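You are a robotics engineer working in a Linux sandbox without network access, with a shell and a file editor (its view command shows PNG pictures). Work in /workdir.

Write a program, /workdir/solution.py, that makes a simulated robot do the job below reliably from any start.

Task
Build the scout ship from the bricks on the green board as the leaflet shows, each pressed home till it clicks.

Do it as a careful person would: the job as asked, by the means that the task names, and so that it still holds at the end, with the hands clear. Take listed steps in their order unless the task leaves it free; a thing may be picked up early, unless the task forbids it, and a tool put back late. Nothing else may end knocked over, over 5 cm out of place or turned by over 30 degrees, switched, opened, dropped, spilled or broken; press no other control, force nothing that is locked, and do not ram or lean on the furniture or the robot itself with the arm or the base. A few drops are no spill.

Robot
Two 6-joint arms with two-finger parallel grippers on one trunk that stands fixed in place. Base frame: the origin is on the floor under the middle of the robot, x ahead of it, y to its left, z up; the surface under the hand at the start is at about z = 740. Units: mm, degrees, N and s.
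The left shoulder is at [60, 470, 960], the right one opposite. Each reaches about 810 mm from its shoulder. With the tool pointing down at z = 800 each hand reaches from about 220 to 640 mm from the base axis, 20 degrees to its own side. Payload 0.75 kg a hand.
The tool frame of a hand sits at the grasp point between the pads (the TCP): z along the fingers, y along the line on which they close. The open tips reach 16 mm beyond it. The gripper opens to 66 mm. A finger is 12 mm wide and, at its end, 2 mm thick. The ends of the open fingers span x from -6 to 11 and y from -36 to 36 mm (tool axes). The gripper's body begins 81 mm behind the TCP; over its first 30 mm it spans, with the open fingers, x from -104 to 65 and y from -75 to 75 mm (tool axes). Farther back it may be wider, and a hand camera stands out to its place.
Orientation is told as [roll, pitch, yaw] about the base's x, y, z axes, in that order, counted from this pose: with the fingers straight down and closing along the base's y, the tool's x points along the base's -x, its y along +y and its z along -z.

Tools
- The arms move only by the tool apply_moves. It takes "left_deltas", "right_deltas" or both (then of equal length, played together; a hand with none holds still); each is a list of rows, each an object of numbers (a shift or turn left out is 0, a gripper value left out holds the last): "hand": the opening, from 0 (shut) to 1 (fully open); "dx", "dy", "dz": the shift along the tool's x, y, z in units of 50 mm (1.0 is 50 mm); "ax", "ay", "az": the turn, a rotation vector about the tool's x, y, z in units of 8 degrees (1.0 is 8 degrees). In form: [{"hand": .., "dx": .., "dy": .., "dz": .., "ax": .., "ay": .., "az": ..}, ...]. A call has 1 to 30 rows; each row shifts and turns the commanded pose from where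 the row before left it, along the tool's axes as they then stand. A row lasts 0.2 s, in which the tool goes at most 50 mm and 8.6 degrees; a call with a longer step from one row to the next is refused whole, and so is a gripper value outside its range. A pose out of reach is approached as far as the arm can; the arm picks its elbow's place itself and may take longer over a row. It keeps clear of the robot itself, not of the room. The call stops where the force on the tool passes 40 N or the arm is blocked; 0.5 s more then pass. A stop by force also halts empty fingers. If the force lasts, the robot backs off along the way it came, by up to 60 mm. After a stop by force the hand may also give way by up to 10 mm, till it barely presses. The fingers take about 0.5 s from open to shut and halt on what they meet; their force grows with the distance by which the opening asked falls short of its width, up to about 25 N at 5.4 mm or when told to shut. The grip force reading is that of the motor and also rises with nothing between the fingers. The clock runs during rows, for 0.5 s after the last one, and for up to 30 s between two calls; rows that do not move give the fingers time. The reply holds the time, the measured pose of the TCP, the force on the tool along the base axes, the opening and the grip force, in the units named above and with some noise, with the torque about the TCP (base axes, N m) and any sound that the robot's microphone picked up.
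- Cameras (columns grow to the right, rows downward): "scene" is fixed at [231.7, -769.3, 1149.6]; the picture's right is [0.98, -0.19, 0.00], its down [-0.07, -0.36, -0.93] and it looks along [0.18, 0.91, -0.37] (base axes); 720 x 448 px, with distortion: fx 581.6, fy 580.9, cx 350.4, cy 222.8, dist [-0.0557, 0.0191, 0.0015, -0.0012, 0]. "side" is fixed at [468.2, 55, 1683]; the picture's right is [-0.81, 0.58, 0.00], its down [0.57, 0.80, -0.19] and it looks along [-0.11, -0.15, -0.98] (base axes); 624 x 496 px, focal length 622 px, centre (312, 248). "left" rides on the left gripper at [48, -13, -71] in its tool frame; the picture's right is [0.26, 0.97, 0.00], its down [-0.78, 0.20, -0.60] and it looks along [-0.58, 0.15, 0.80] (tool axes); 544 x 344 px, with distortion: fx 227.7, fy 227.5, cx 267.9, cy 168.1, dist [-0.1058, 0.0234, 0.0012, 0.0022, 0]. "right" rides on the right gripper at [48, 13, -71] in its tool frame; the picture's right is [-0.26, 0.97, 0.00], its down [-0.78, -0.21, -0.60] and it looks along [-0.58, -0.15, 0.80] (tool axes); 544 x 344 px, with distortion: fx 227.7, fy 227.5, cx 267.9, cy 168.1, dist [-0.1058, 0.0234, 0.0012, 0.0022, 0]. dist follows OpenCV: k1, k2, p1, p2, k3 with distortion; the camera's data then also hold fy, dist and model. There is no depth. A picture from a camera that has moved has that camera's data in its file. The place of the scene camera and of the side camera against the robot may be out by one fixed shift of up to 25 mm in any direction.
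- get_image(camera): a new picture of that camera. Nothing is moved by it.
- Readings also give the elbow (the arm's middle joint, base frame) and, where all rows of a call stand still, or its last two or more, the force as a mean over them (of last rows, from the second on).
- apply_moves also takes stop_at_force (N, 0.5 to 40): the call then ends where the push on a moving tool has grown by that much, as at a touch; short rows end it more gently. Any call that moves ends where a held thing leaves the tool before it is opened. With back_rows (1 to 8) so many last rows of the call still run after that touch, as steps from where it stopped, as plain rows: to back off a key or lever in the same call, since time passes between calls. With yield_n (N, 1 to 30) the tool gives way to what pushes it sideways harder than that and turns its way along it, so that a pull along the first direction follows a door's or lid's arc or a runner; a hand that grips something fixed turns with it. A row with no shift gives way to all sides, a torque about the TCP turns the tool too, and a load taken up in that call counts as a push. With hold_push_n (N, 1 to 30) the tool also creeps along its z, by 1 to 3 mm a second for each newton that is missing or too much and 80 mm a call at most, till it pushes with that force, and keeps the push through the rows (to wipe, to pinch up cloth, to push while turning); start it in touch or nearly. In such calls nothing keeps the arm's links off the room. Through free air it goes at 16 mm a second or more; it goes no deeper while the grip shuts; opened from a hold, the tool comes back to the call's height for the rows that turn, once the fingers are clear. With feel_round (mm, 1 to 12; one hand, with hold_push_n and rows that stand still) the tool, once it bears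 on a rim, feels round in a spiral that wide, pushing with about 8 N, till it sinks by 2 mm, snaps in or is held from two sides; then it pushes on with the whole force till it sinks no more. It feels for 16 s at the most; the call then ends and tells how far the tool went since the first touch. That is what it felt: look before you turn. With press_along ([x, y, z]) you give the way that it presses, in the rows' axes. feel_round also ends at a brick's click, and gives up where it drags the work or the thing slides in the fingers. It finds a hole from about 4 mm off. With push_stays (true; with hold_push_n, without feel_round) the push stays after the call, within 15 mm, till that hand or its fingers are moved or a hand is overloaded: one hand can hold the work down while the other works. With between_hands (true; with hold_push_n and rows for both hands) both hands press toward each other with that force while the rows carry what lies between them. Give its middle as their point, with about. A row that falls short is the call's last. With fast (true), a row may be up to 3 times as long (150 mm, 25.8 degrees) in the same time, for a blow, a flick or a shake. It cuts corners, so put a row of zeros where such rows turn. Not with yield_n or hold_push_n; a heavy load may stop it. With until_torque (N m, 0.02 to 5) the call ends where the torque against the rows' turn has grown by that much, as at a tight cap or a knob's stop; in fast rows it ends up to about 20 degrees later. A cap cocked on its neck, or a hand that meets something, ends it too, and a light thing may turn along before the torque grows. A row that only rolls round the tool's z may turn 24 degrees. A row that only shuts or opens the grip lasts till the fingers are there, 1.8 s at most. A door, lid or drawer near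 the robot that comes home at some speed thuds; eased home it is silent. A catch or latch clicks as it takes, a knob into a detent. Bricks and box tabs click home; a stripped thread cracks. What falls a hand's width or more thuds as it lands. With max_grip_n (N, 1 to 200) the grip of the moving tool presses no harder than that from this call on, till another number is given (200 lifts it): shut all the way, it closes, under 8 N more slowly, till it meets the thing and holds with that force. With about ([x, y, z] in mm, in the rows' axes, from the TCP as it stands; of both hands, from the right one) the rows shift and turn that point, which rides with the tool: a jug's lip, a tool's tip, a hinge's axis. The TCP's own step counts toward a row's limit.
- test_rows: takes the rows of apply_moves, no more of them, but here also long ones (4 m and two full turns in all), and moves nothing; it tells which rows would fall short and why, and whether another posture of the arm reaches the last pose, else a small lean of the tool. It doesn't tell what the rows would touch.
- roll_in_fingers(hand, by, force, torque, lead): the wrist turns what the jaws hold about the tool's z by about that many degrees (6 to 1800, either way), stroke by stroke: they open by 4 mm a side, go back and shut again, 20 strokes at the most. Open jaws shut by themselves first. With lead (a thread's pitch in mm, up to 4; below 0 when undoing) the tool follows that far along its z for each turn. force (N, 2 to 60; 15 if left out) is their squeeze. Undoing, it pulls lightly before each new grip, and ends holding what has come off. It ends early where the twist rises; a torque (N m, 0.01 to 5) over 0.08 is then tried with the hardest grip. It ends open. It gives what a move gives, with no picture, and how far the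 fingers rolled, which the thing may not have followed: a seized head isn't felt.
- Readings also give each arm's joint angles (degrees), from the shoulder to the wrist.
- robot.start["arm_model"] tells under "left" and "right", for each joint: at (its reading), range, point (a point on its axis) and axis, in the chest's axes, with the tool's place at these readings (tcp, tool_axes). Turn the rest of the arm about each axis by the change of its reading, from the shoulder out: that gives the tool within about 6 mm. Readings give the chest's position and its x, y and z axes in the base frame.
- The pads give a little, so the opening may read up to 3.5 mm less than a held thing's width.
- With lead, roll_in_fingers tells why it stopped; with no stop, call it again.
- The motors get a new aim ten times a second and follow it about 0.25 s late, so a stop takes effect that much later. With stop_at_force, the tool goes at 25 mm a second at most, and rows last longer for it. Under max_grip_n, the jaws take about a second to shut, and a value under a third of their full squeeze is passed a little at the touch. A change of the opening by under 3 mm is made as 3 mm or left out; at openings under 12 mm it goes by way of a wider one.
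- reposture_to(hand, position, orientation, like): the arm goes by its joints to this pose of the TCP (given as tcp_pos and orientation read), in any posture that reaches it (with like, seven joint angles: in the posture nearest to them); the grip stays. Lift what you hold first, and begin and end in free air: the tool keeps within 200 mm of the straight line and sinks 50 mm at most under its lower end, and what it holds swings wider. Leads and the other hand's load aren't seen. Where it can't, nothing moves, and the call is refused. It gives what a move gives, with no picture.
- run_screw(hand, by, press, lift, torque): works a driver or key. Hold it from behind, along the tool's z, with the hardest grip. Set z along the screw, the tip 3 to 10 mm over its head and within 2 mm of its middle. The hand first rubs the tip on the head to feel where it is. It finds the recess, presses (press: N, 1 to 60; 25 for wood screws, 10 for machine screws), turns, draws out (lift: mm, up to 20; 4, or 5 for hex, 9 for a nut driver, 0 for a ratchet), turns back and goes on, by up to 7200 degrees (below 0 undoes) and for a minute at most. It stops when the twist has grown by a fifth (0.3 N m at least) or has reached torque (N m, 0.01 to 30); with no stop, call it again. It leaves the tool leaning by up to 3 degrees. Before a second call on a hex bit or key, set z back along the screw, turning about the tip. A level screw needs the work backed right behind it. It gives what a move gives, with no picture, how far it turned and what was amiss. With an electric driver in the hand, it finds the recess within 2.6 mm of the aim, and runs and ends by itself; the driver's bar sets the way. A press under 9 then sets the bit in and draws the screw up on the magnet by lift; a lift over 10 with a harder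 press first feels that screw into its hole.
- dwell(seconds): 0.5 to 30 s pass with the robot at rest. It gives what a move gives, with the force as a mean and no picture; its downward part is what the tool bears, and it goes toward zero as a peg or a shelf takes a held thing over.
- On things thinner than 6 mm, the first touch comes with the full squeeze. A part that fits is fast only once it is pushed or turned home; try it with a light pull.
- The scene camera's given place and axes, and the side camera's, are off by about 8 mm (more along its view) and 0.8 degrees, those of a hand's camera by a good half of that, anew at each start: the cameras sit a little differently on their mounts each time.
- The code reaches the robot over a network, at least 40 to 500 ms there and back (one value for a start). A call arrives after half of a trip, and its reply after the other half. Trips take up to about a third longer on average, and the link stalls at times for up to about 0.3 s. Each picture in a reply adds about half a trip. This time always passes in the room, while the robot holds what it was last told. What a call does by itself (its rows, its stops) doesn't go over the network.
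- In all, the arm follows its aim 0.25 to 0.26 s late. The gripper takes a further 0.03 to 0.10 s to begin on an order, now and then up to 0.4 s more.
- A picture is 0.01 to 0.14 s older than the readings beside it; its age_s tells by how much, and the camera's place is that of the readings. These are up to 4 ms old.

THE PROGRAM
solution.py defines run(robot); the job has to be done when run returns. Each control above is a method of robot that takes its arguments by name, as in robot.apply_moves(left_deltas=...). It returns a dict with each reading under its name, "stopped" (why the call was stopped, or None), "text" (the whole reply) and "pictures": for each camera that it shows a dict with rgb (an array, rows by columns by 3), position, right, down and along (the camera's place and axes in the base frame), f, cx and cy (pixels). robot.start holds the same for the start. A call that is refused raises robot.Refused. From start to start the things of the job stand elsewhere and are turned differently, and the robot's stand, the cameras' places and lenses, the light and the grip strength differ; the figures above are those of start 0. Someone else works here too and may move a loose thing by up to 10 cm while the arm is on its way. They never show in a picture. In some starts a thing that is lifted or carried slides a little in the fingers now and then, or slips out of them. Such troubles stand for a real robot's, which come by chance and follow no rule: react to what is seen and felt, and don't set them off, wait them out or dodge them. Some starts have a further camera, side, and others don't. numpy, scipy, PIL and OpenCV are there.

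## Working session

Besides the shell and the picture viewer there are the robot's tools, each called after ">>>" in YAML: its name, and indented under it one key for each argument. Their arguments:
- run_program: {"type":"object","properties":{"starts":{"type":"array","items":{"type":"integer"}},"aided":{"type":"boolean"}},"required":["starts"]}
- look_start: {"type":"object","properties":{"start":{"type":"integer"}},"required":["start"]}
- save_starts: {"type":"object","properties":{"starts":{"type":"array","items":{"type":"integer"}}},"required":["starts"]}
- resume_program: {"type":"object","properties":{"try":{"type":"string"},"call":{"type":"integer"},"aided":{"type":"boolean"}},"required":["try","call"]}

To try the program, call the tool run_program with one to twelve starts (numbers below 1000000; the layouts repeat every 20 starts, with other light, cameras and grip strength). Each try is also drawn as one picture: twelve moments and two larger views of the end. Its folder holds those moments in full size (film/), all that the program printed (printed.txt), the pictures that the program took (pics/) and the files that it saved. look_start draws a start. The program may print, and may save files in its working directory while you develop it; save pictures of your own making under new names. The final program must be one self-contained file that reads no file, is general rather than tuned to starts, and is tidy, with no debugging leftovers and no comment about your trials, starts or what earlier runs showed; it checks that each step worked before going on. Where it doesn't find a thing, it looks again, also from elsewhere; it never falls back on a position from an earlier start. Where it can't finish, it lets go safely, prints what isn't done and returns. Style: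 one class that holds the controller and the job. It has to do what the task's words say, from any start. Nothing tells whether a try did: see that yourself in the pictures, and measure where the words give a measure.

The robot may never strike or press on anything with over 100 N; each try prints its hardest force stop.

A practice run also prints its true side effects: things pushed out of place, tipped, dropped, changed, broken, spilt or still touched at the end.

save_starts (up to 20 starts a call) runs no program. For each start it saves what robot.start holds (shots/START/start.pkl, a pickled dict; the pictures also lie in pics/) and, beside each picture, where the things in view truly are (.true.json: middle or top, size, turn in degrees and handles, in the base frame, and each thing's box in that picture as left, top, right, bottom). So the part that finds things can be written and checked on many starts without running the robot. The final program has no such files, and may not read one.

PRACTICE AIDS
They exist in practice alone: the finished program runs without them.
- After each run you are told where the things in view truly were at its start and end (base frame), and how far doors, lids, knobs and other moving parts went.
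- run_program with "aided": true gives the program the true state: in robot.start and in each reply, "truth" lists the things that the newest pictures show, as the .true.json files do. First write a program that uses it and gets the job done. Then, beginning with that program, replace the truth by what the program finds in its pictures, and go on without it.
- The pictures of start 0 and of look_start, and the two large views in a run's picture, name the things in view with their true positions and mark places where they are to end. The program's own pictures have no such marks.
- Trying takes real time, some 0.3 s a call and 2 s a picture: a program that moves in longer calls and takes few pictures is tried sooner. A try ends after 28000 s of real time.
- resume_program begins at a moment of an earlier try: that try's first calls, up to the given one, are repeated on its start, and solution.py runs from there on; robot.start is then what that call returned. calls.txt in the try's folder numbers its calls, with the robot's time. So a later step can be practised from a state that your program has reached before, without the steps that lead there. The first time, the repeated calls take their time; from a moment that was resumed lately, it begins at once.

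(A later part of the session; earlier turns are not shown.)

```bash
cd /workdir; sed -n '1,18p;37,54p' runs/009_start0/o.txt; cat runs/009_start0/calls.txt | head -8
```

```text
a 0 [0.62 1.3  1.3 ] [-0.13  0.3  -0.24  0.2   0.64 -0.14] [-0.04  0.05  0.14 -0.37 -0.19 -0.06]
a 1 [ 0.09 -0.5  -0.3 ] [-0.01 -0.22  0.32  0.15 -0.53 -0.09] [-0.03  0.27 -0.18 -0.53  0.34  0.03]
a 2 [-1.38 -0.25 -1.7 ] [-0.14 -0.05 -0.31  0.08  0.28 -0.19] [ 0.1   0.23  0.26 -0.55 -0.16  0.18]
a 3 [ 0.16 -0.72  0.5 ] [ 0.08  0.04  0.04 -0.01 -0.23  0.08] [-0.03  0.17  0.09 -0.51  0.18  0.03]
a 4 [ 0.5  -0.26 -0.7 ] [ 0.1  -0.14  0.08 -0.09 -0.01  0.15] [-0.1   0.32  0.03 -0.42  0.1  -0.09]
a 5 [ 0.41  0.42 -0.3 ] [ 0.1  -0.08  0.07 -0.25  0.09  0.04] [-0.16  0.34 -0.01 -0.2   0.01 -0.07]
b 0 [-0.64 -0.28 -1.2 ] [-0.07  0.01 -0.29  0.09  0.35 -0.42] [-0.1   0.34  0.19 -0.26  0.1   0.22]
b 1 [ 1.71 -0.31  0.7 ] [0.19 0.08 0.02 0.01 0.18 0.38] [-0.29  0.26  0.17 -0.27 -0.09 -0.16]
b 2 [1.07 0.49 0.8 ] [0.02 0.03 0.13 0.09 0.05 0.17] [-0.23  0.26  0.05 -0.36 -0.06 -0.18]
b 3 [-1.09 -0.02  0.4 ] [-0.16  0.08 -0.05  0.17 -0.17 -0.06] [-0.06  0.19  0.15 -0.49  0.13 -0.05]
b 4 [-0.1  -0.06 -0.2 ] [ 0.06 -0.   -0.04 -0.17  0.05 -0.24] [-0.19  0.23  0.18 -0.25  0.01  0.17]
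b 5 [ 1.27 -0.16  0.4 ] [ 0.17 -0.04  0.15 -0.08 -0.05  0.31] [-0.33  0.26  0.01 -0.23  0.08 -0.24]
c 0 [ 0.42 -1.35  0.1 ] [ 0.15  0.35 -0.59  0.02  0.67 -0.06] [-0.32  0.    0.49 -0.19 -0.22 -0.14]
c 1 [ 0.98  1.25 -0.1 ] [ 0.05 -0.41  0.7  -0.18 -0.57  0.05] [-0.37  0.41 -0.21 -0.01  0.35 -0.2 ]
c 2 [-0.28  1.06 -0.1 ] [-0.13  0.05 -0.12  0.01  0.35 -0.13] [-0.23  0.2   0.19 -0.09 -0.22 -0.04]
c 3 [-1.07 -1.03  0.5 ] [-0.01  0.13 -0.11 -0.01 -0.3   0.1 ] [-0.27  0.09  0.26 -0.08  0.21 -0.2 ]
c 4 [-0.15  1.05  0.1 ] [-0.21 -0.06  0.13  0.26 -0.   -0.25] [-0.07  0.2   0.08 -0.34  0.1   0.09]
c 5 [-0.37  0.77 -0.2 ] [-0.04 -0.07  0.07 -0.17 -0.    0.16] [-0.11  0.24  0.06 -0.07  0.1  -0.16]
a 0 [-1.54 -1.14 -4.1 ] [-0.11 -0.11 -0.58  0.15  0.31 -0.24] [-0.06  0.46  0.48 -0.32  0.14  0.04]
a 1 [-0.33  1.23 -0.4 ] [-0.09 -0.06  0.03 -0.02  0.22 -0.19] [ 0.03  0.52  0.45 -0.29 -0.08  0.22]
a 2 [-0.   -0.22 -1.3 ] [-0.03 -0.12 -0.02  0.11  0.05 -0.15] [ 0.02  0.62  0.48 -0.42 -0.04  0.3 ]
a 3 [0.49 0.58 3.4 ] [-0.05  0.43 -0.17  0.15  0.16  0.42] [ 0.05  0.14  0.64 -0.52 -0.18 -0.18]
a 4 [ 0.72 -0.27  0.1 ] [ 0.12  0.14 -0.26 -0.12  0.3   0.04] [-0.08  0.17  0.83 -0.34 -0.42 -0.06]
a 5 [ 0.07 -1.05  0.6 ] [ 0.16  0.03  0.05 -0.28 -0.32  0.32] [-0.2   0.2   0.67 -0.11  0.02 -0.36]
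b 0 [-1.43 -1.49 -4.3 ] [-0.1   0.16 -1.15  0.23  0.82 -0.15] [-0.07  0.19  1.05 -0.4  -0.37 -0.05]
b 1 [1.44 1.   1.2 ] [ 0.13 -0.25  0.73 -0.23 -0.3  -0.02] [-0.2   0.44  0.33 -0.17 -0.07 -0.03]
b 2 [-0.24 -0.63  0.8 ] [ 0.05  0.02  0.11 -0.08 -0.34 -0.04] [-0.19  0.32  0.51 -0.18  0.16  0.01]
b 3 [0.93 0.65 2.5 ] [ 0.   -0.17  0.83  0.1  -0.64  0.28] [-0.18  0.5  -0.27 -0.32  0.66 -0.29]
b 4 [-0.66 -0.59 -2.9 ] [-0.07 -0.33  0.08  0.15 -0.14  0.  ] [-0.11  0.77 -0.03 -0.42  0.54 -0.18]
b 5 [ 0.13 -0.03 -1.3 ] [ 0.09  0.1  -0.44 -0.23  0.52 -0.17] [-0.22  0.53  0.45 -0.14 -0.04 -0.02]
c 0 [ 0.54 -0.42 -2.  ] [-0.   -0.09 -0.21  0.2   0.32  0.06] [-0.17  0.44  0.11 -0.37  0.13 -0.26]
c 1 [-0.73  0.37 -1.8 ] [-0.09 -0.29  0.21  0.02 -0.12 -0.49] [-0.08  0.73 -0.1  -0.39  0.25  0.23]
c 2 [-0.17  0.84  0.3 ] [ 0.04 -0.09  0.23 -0.32 -0.08  0.11] [-0.16  0.71 -0.25 -0.07  0.28 -0.07]
c 3 [-0.5 -1.6 -0.2] [-0.   -0.05  0.05  0.16 -0.49  0.27] [-0.14  0.72 -0.21 -0.36  0.73 -0.3 ]
c 4 [0.44 1.5  2.7 ] [-0.07  0.15  0.23  0.06  0.03 -0.28] [-0.07  0.54 -0.41 -0.35  0.51  0.1 ]
c 5 [-0.18 -1.42 -2.5 ] [ 0.02 -0.3   0.09  0.16 -0.28 -0.11] [-0.11  0.9  -0.41 -0.49  0.8   0.1 ]
1 1.9 s reposture_to
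2 3.3 s reposture_to
3 5.0 s apply_moves
4 6.8 s apply_moves
5 8.7 s apply_moves
6 10.4 s apply_moves
7 12.2 s apply_moves
8 14.0 s apply_moves
```

```bash
cd /workdir; ls runs/007_start0 runs/008_start0; grep -v '^[a-z_ ]*:' runs/007_start0/o.txt | cut -c1-150 | head -64; cat dev/e6.py
```

```text
runs/007_start0:
calls.txt
film
film.png
o.txt
pics
printed.txt
solution.py

runs/008_start0:
calls.txt
film
film.png
o.txt
pics
printed.txt
solution.py
goal [41.82 39.51 74.88  0.   65.61 41.82]
reposture 1.4 [-0.07  0.17  1.15  0.01 -0.11  0.12] t: 3.4
still [-0.07  0.64  0.33  0.08  0.31  0.19]
ramp 0.2 [-0.01  0.66  0.54  0.09 -0.06  0.24] [-0.11  0.46  0.34 -0.01 -0.16  0.14] [2.0, 0.8, 0.8]
ramp 0.4 [ 0.01  0.79  0.58  0.22  0.2  -0.09] [-0.19  0.39  0.18  0.02  0.   -0.29] [-2.0, -1.1, 0.2]
ramp 0.6000000000000001 [0.23 0.9  0.8  0.21 0.15 0.23] [-0.07  0.3   0.2  -0.09 -0.15 -0.07] [0.3, 1.0, 0.2]
ramp 0.8 [0.34 1.26 0.84 0.26 0.39 0.31] [-0.06  0.46  0.04 -0.14 -0.01 -0.09] [1.6, -0.3, 0.3]
ramp 1.0 [0.37 1.53 0.85 0.31 0.6  0.4 ] [-0.13  0.53 -0.15 -0.19  0.1  -0.1 ] [-0.1, -0.1, 1.8]
ramp 1.2000000000000002 [0.44 1.62 1.2  0.45 0.6  0.4 ] [-0.16  0.42 -0.   -0.15 -0.   -0.2 ] [-0.1, -0.7, 0.9]
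ramp 1.4000000000000001 [0.57 1.76 1.27 0.45 0.67 0.52] [-0.13  0.36 -0.13 -0.25 -0.03 -0.18] [0.9, -0.2, 0.8]
ramp 1.6 [0.59 1.85 1.64 0.74 0.78 0.49] [-0.21  0.25  0.04 -0.06 -0.02 -0.31] [0.6, 0.1, -0.6]
ramp 1.4000000000000001 [0.57 1.86 1.68 0.81 0.81 0.44] [-0.13  0.46  0.28  0.11  0.11 -0.26] [-1.1, -1.8, -0.5]
ramp 1.2000000000000002 [0.58 1.84 1.7  0.66 0.66 0.51] [-0.02  0.64  0.5   0.06  0.06 -0.09] [-0.1, -0.4, 0.5]
ramp 1.0 [0.56 1.84 1.71 0.58 0.44 0.34] [ 0.06  0.84  0.71  0.08 -0.06 -0.16] [0.5, 1.3, -0.5]
ramp 0.8 [0.52 1.87 1.55 0.36 0.34 0.4 ] [ 0.12  1.07  0.75 -0.04 -0.06  0.  ] [0.8, 0.5, 0.1]
ramp 0.6000000000000001 [0.43 1.81 0.65 0.37 0.74 0.13] [ 0.13  1.21  0.05  0.07  0.44 -0.17] [-0.1, 0.4, -0.9]
ramp 0.4 [0.34 1.85 0.6  0.14 0.52 0.14] [ 0.14  1.45  0.2  -0.06  0.32 -0.06] [0.2, 0.4, -0.8]
ramp 0.2 [ 0.26  1.86  0.56  0.15  0.28 -0.04] [ 0.16  1.66  0.36  0.05  0.18 -0.14] [0.8, -0.5, -0.9]
ramp 0.0 [ 0.08  1.76  0.63  0.15  0.16 -0.21] [ 0.08  1.76  0.63  0.15  0.16 -0.21] [0.7, -0.1, -0.7]
ramp -0.2 [ 0.13  1.78  0.17 -0.14  0.17 -0.14] [ 0.23  1.98  0.37 -0.04  0.27 -0.04] [-0.4, 0.1, -1.1]
ramp -0.4 [-0.02  1.71  0.04 -0.1  -0.2  -0.28] [ 0.18  2.11  0.44  0.1  -0.   -0.08] [1.9, 1.2, -0.9]
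ramp -0.6000000000000001 [-0.14  1.66 -0.56 -0.25  0.3  -0.24] [0.16 2.26 0.04 0.05 0.6  0.06] [0.2, 0.8, -1.8]
ramp -0.8 [-0.21  1.47 -0.61 -0.37 -0.03 -0.36] [0.19 2.27 0.19 0.03 0.37 0.04] [2.2, 1.2, -0.8]
ramp -1.0 [-0.34  1.28 -0.7  -0.35 -0.04 -0.4 ] [0.16 2.28 0.3  0.15 0.46 0.1 ] [-0.6, 0.9, -1.7]
ramp -1.2000000000000002 [-0.51  1.15 -0.89 -0.4  -0.07 -0.54] [0.09 2.35 0.31 0.2  0.53 0.06] [0.5, -0.5, -2.2]
ramp -1.4000000000000001 [-0.57  0.77 -0.91 -0.65 -0.54 -0.6 ] [0.13 2.17 0.49 0.05 0.16 0.1 ] [1.9, 1.9, -2.1]
ramp -1.6 [-0.64  0.6  -1.03 -0.77 -0.68 -0.62] [0.16 2.2  0.57 0.03 0.12 0.18] [0.3, 0.8, -1.9]
ramp -1.4000000000000001 [-0.7   0.63 -1.16 -0.77 -0.58 -0.78] [ 0.    2.03  0.24 -0.07  0.12 -0.08] [1.5, 1.7, -1.6]
ramp -1.2000000000000002 [-0.72  0.61 -1.17 -0.69 -0.62 -0.74] [-0.12  1.81  0.03 -0.09 -0.02 -0.14] [-0.2, 0.7, -1.4]
ramp -1.0 [-0.74  0.6  -0.81 -0.58 -0.4  -0.8 ] [-0.24  1.6   0.19 -0.08  0.1  -0.3 ] [-0.1, -0.5, -1.4]
ramp -0.8 [-0.54  0.57 -0.15 -0.59 -0.89 -0.69] [-0.14  1.37  0.65 -0.19 -0.49 -0.29] [2.8, 1.7, -0.7]
ramp -0.6000000000000001 [-0.47  0.59 -0.05 -0.48 -0.43 -0.67] [-0.17  1.19  0.55 -0.18 -0.13 -0.37] [-0.4, -0.9, -0.7]
ramp -0.4 [-0.37  0.57 -0.02 -0.39 -0.5  -0.1 ] [-0.17  0.97  0.38 -0.19 -0.3   0.1 ] [-0.5, -0.7, -0.5]
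ramp -0.2 [-0.3   0.61 -0.02 -0.13  0.18 -0.05] [-0.2   0.81  0.18 -0.03  0.28  0.05] [-2.0, -2.2, -0.2]
ramp 0.0 [-0.22  0.56  0.66 -0.2  -0.52 -0.04] [-0.22  0.56  0.66 -0.2  -0.52 -0.04] [1.2, 0.9, -0.4]
dwell [-0.23  0.58  0.71 -0.13 -0.52 -0.07]
dwell [-0.17  0.59  0.75 -0.21 -0.5   0.02]
dwell [-0.16  0.6   0.78 -0.21 -0.54  0.03]
dwell+ [0.06 1.12 0.81 0.25 0.56 0.13]
dwell+ [0.09 1.22 0.68 0.24 0.73 0.16]
dwell+ [0.1  1.23 0.75 0.24 0.65 0.17]
z 790 [ -1.9  -1.8 786.7] [-0.05  0.32  0.11  0.12  0.29 -0.01] [0.3, -0.2, 1.3] [0.01, 0.02, 0.05] None
z 787 [ -2.   -1.8 782.7] [-0.04  0.41  0.14  0.12  0.16 -0.  ] [0.3, 1.2, 0.2] [-0.03, 0.08, -0.03] None
z 784 [ -2.3  -2.2 779.2] [-0.05  0.47  0.14  0.11  0.24 -0.01] [-0.3, -0.3, 0.5] [-0.07, 0.07, -0.02] None
z 781 [ -2.2  -2.1 776.5] [-0.05  0.38  0.25  0.12  0.08 -0.01] [-0.4, -0.1, 1.4] [-0.02, 0.09, -0.02] None
z 778 [ -2.5  -2.5 772.9] [-0.06  0.45  0.25  0.11  0.16 -0.02] [0.1, -0.6, 0.3] [0.0, 0.08, 0.0] None
z 775 [ -2.3  -2.4 770.7] [-0.07  0.41  0.15  0.11  0.29 -0.03] [-1.0, -0.1, 1.1] [-0.07, 0.08, -0.01] None
z 772 [ -2.5  -2.5 767. ] [-0.03  0.49  0.14  0.02  0.29  0.05] [0.4, -0.6, 0.6] [-0.06, 0.08, -0.03] None
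z 769 [ -2.4  -2.6 764.5] [-0.08  0.4   0.21  0.11  0.24 -0.04] [-1.1, -0.1, 1.9] [-0.09, 0.06, 0.01] None
z 766 [ -2.4  -2.6 763. ] [-0.08  0.24  0.2   0.11  0.42 -0.04] [-0.5, -1.4, 7.4] [-0.03, 0.12, 0.0] None
z 763 [ -2.3  -2.6 762.9] [-0.08 -0.07  0.16  0.11  0.76 -0.05] [-4.4, -3.5, 11.9] [-0.1, 0.08, -0.03] None
z 760 [ -2.2  -2.6 762.8] [-0.09 -0.38  0.13  0.11  1.1  -0.05] [-4.5, -4.4, 14.1] [-0.12, 0.13, -0.02] None
z 757 [ -2.   -2.5 762.7] [-0.07 -0.71  0.15  0.03  1.34  0.01] [-9.0, -7.5, 20.7] [-0.15, 0.17, 0.03] None
z 754 [ -1.9  -2.5 762.6] [-0.08 -1.03  0.14  0.03  1.68  0.  ] [-10.2, -10.0, 23.9] [-0.18, 0.18, 0.0] None
z 751 [ -1.6  -2.3 762.4] [-0.08 -1.29  0.03  0.03  2.04 -0.  ] [-11.8, -11.2, 28.3] [-0.25, 0.22, -0.02] None
z 748 [ -1.4  -2.2 762.3] [-0.09 -1.68  0.15  0.04  2.17 -0.02] [-14.0, -12.2, 34.2] [-0.27, 0.26, -0.01] None
z 745 [ -1.   -1.  763.1] [-0.   -2.14  0.23 -0.02  2.2   0.11] [0.8, 0.6, 0.3] [0.01, 0.04, -0.04] stopped in row 3 (right hand): the force on the to
z 742 [ -0.9  -0.9 763. ] [-0.   -2.46  0.21 -0.02  2.53  0.11] [-0.1, 0.1, 4.6] [0.0, 0.11, -0.03] None
z 742 [ -0.9  -0.9 763. ] [ 0.02 -2.51  0.3  -0.1   2.41  0.18] [0.2, 0.2, 5.1] [-0.08, 0.09, 0.01] None
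z 748 [ -0.9  -1.  763.1] [-0.01 -1.78  0.17 -0.02  1.89  0.1 ] [3.4, 2.3, 1.0] [0.07, -0.07, -0.01] None
z 754 [ -3.6  -3.2 763.4] [ 0.   -1.16  0.23  0.    2.14 -0.01] [1.5, 1.3, -0.8] [0.01, -0.09, 0.0] None
z 760 [ -4.1  -4.3 767. ] [-0.05 -0.9   0.24 -0.02  2.14 -0.05] [1.4, 2.2, -1.6] [0.04, -0.04, 0.02] None
z 766 [ -4.6  -4.5 772.7] [-0.02 -0.86  0.22 -0.02  2.26 -0.02] [0.8, 1.5, -1.2] [0.02, -0.06, -0.01] None
z 772 [ -5.   -4.8 777.9] [-0.02 -0.76  0.21 -0.03  2.32 -0.01] [0.5, 0.4, -2.9] [0.04, -0.06, 0.03] None
def rpy(R):
    M=R[:3,:3]@DOWN; return [float(np.degrees(x)) for x in(np.arctan2(M[2,1],M[2,2]),-np.arcsin(M[2,0]),np.arctan2(M[1,0],M[0,0]))]
def run(robot):
    np.set_printoptions(precision=2,suppress=True,linewidth=200)
    f=open('o.txt','w'); P=lambda *a:print(*a,file=f,flush=True)
    b=Bot(robot); h='right'
    T={t['name']:t for t in robot.start['truth']}; B=np.array(T['building board']['centre'])
    b.send('left',ik('left',se3(DOWN,[300,400,1000])))
    G=se3(DOWN,[B[0]+10,B[1]-20,830]); a=ik(h,G); P('goal',a)
    b.last=robot.reposture_to(hand=h,position=[float(x) for x in G[:3,3]],orientation=rpy(G))
    b.aim[h]=a.copy(); b.send(h,a,still=3)
    for j in(2,4,3,0):
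        for k in list(range(1,9))+list(range(7,-1,-1)):
            g=a.copy(); g[j]+=k*.1; b.send(h,g); P('j',j,k,b.q(h)-a,b.pose(h)[:3,3]-G[:3,3],b.last[h+'_joint angles'],b.last[h+'_contact_force'])
    for k in range(8):
        b.send(h,a); P('zero',b.q(h)-a,b.pose(h)[:3,3]-G[:3,3],b.last[h+'_joint angles'],b.last[h+'_contact_force'])
    for ax in(0,1):
      for k in list(range(1,9))+list(range(7,-1,-1)):
        X=G.copy(); X[ax,3]+=k*.6; g=ik(h,X); b.send(h,g); P('ax',ax,k,b.q(h)-g,b.pose(h)[:3,3]-G[:3,3],b.last[h+'_contact_force'])
```

```bash
cd /workdir; cut -c1-75 runs/008_start0/o.txt | sed -n '2,33p;66,90p'
```

```text
j 2 1 [-0.07  0.28  0.98  0.02 -0.34  0.11] [-3.4 -3.8 -7.1] [41.7, 39.8, 0
j 2 2 [-0.09  0.36  0.92  0.02 -0.22  0.1 ] [-3.5 -4.1 -7.5] [41.7, 39.9, 0
j 2 3 [-0.09  0.38  0.87  0.02 -0.19  0.1 ] [-3.4 -4.  -7.5] [41.7, 39.9, 0
j 2 4 [-0.08  0.39  0.85  0.02 -0.18  0.11] [-3.4 -3.9 -7.5] [41.7, 39.9, 0
j 2 5 [-0.09  0.36  0.93  0.02 -0.23  0.1 ] [-3.5 -4.1 -7.6] [41.7, 39.9, 0
j 2 6 [-0.11  0.42  0.84  0.09 -0.13  0.04] [-3.5 -4.1 -7.7] [41.7, 39.9, 0
j 2 7 [-0.07  0.48  1.11  0.01 -0.39  0.13] [-4.2 -4.5 -9.5] [41.7, 39.9, 0
j 2 8 [-0.07  0.43  1.58 -0.   -0.66  0.13] [ -5.4  -5.6 -11.2] [41.7, 39.9
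j 2 7 [-0.06  0.45  1.53 -0.01 -0.5   0.14] [ -5.7  -5.8 -11.2] [41.7, 39.9
j 2 6 [-0.06  0.47  1.45 -0.02 -0.3   0.14] [ -5.9  -6.  -11. ] [41.7, 40.0
j 2 5 [-0.08  0.5   1.41  0.06 -0.21  0.08] [ -6.   -6.1 -11. ] [41.7, 40.0
j 2 4 [-0.07  0.51  1.09 -0.02  0.03  0.13] [-5.2 -5.5 -9.6] [41.7, 40.0, 0
j 2 3 [-0.06  0.42  1.   -0.01  0.07  0.14] [-4.8 -5.  -8.4] [41.7, 40.0, 0
j 2 2 [-0.05  0.55  0.73 -0.07 -0.01  0.27] [-3.6 -4.1 -8.3] [41.7, 40.1, 0
j 2 1 [-0.05  0.58  0.68 -0.07  0.02  0.18] [-3.5 -4.  -8.3] [41.7, 40.1, 0
j 2 0 [-0.03  0.58  0.68 -0.07  0.01  0.29] [-3.6 -3.9 -8.3] [41.8, 40.1, 0
j 4 1 [-0.03  0.6   0.63 -0.07  0.04  0.29] [-3.5 -3.8 -8.3] [41.8, 40.1, 0
j 4 2 [-0.02  0.61  0.6  -0.07  0.06  0.3 ] [-3.5 -3.7 -8.2] [41.8, 40.1, 0
j 4 3 [-0.02  0.61  0.6  -0.07  0.06  0.3 ] [-3.5 -3.7 -8.2] [41.8, 40.1, 0
j 4 4 [-0.02  0.61  0.6  -0.07  0.06  0.3 ] [-3.5 -3.7 -8.2] [41.8, 40.1, 0
j 4 5 [-0.02  0.6   0.59 -0.03  0.57  0.08] [-4.9 -4.7 -8.1] [41.8, 40.1, 0
j 4 6 [-0.01  0.62  0.54 -0.03  0.61 -0.02] [-4.8 -4.6 -8. ] [41.8, 40.1, 0
j 4 7 [-0.02  0.59  0.57  0.04  0.68 -0.05] [-5.2 -4.7 -7.9] [41.8, 40.1, 0
j 4 8 [-0.01  0.61  0.55  0.04  0.69 -0.04] [-5.2 -4.6 -7.9] [41.8, 40.1, 0
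j 4 7 [-0.02  0.63  0.53  0.04  0.69 -0.05] [-5.1 -4.6 -8. ] [41.8, 40.2, 0
j 4 6 [-0.02  0.63  0.53  0.04  0.69 -0.05] [-5.1 -4.6 -8. ] [41.8, 40.2, 0
j 4 5 [-0.02  0.63  0.53  0.04  0.69 -0.05] [-5.1 -4.6 -8. ] [41.8, 40.2, 0
j 4 4 [-0.02  0.61  0.56 -0.02  0.46 -0.02] [-4.5 -4.3 -8. ] [41.8, 40.2, 0
j 4 3 [-0.02  0.63  0.54 -0.02  0.46 -0.02] [-4.4 -4.3 -8.1] [41.8, 40.2, 0
j 4 2 [-0.02  0.63  0.54 -0.02  0.46  0.07] [-4.4 -4.3 -8.1] [41.8, 40.2, 0
j 4 1 [ 0.01  0.7   0.26 -0.01  0.52  0.  ] [-3.7 -3.3 -7.4] [41.8, 40.2, 0
j 4 0 [-0.01  0.71  0.24 -0.07  0.18  0.01] [-2.5 -2.7 -7.4] [41.8, 40.2, 0
zero [ 0.11  0.8   0.49 -0.   -0.09 -0.2 ] [-3.9 -2.2 -9.4] [41.9, 40.3, 0.
zero [ 0.1   0.79  0.51 -0.   -0.1  -0.21] [-3.9 -2.3 -9.4] [41.9, 40.3, 0.
zero [ 0.1   0.8   0.52 -0.   -0.11 -0.21] [-3.9 -2.3 -9.5] [41.9, 40.3, 0.
zero [ 0.1   0.8   0.52 -0.   -0.11 -0.21] [-3.9 -2.3 -9.5] [41.9, 40.3, 0.
zero [ 0.07  0.83  0.45  0.07 -0.   -0.27] [-3.9 -2.4 -9.5] [41.9, 40.3, 0.
zero [ 0.07  0.84  0.45  0.07 -0.02 -0.27] [-3.9 -2.4 -9.6] [41.9, 40.3, 0.
zero [ 0.07  0.84  0.45  0.07 -0.02 -0.27] [-3.9 -2.4 -9.6] [41.9, 40.3, 0.
zero [ 0.07  0.84  0.45  0.07 -0.02 -0.27] [-3.9 -2.4 -9.6] [41.9, 40.3, 0.
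ax 0 1 [ 0.12  0.76  0.58  0.07 -0.07 -0.22] [-3.9 -2.3 -9.5] [0.0, -0.1, 1
ax 0 2 [ 0.13  0.68  0.74  0.07 -0.14 -0.2 ] [-3.7 -2.5 -9.5] [-1.4, -0.9, 
ax 0 3 [ 0.04  0.61  0.84  0.07 -0.18 -0.29] [-2.8 -3.3 -9.4] [-2.0, -1.6, 
ax 0 4 [ 0.07  0.53  1.    0.07 -0.25 -0.26] [-2.7 -3.4 -9.4] [-2.5, -2.1, 
ax 0 5 [ 0.08  0.47  0.73  0.08 -0.06 -0.25] [-1.4 -2.6 -7.6] [-3.1, -2.0, 
ax 0 6 [ 0.05  0.4   0.83 -0.01 -0.03 -0.26] [-0.8 -3.4 -7.5] [-3.3, -3.0, 
ax 0 7 [ 0.06  0.34  0.94 -0.01 -0.08 -0.24] [-0.5 -3.5 -7.5] [-2.8, -2.8, 
ax 0 8 [ 0.09  0.52  0.6   0.07  0.01 -0.24] [ 0.6 -2.3 -7.5] [-3.6, -3.2, 
ax 0 7 [ 0.05  0.63  0.39  0.07  0.11 -0.29] [ 0.7 -2.2 -7.5] [-2.6, -2.9, 
ax 0 6 [-0.    0.74  0.2   0.07  0.2  -0.34] [ 0.8 -2.2 -7.5] [-1.2, -1.0, 
ax 0 5 [-0.04  0.84  0.02  0.07  0.28 -0.37] [ 0.8 -2.1 -7.6] [0.0, -0.1, 0
ax 0 4 [-0.08  0.91 -0.09  0.07  0.31 -0.42] [ 0.7 -2.2 -7.7] [0.1, 0.9, 0.
ax 0 3 [-0.13  1.01 -0.24  0.07  0.37 -0.46] [ 0.7 -2.2 -7.8] [0.8, 2.0, 0.
ax 0 2 [-0.15  1.11 -0.13  0.06  0.31 -0.49] [-0.2 -2.8 -9.2] [1.3, 1.6, 0.
ax 0 1 [-0.2   1.23  0.04  0.04  0.29 -0.53] [ -1.4  -4.  -11.1] [1.5, 2.4,
ax 0 0 [-0.22  1.31 -0.08  0.04  0.34 -0.55] [ -1.6  -3.9 -11.2] [0.9, 1.0,
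ax 1 1 [-0.24  1.23  0.09  0.05  0.24 -0.47] [ -1.9  -3.7 -11.3] [-1.5, -1.
```

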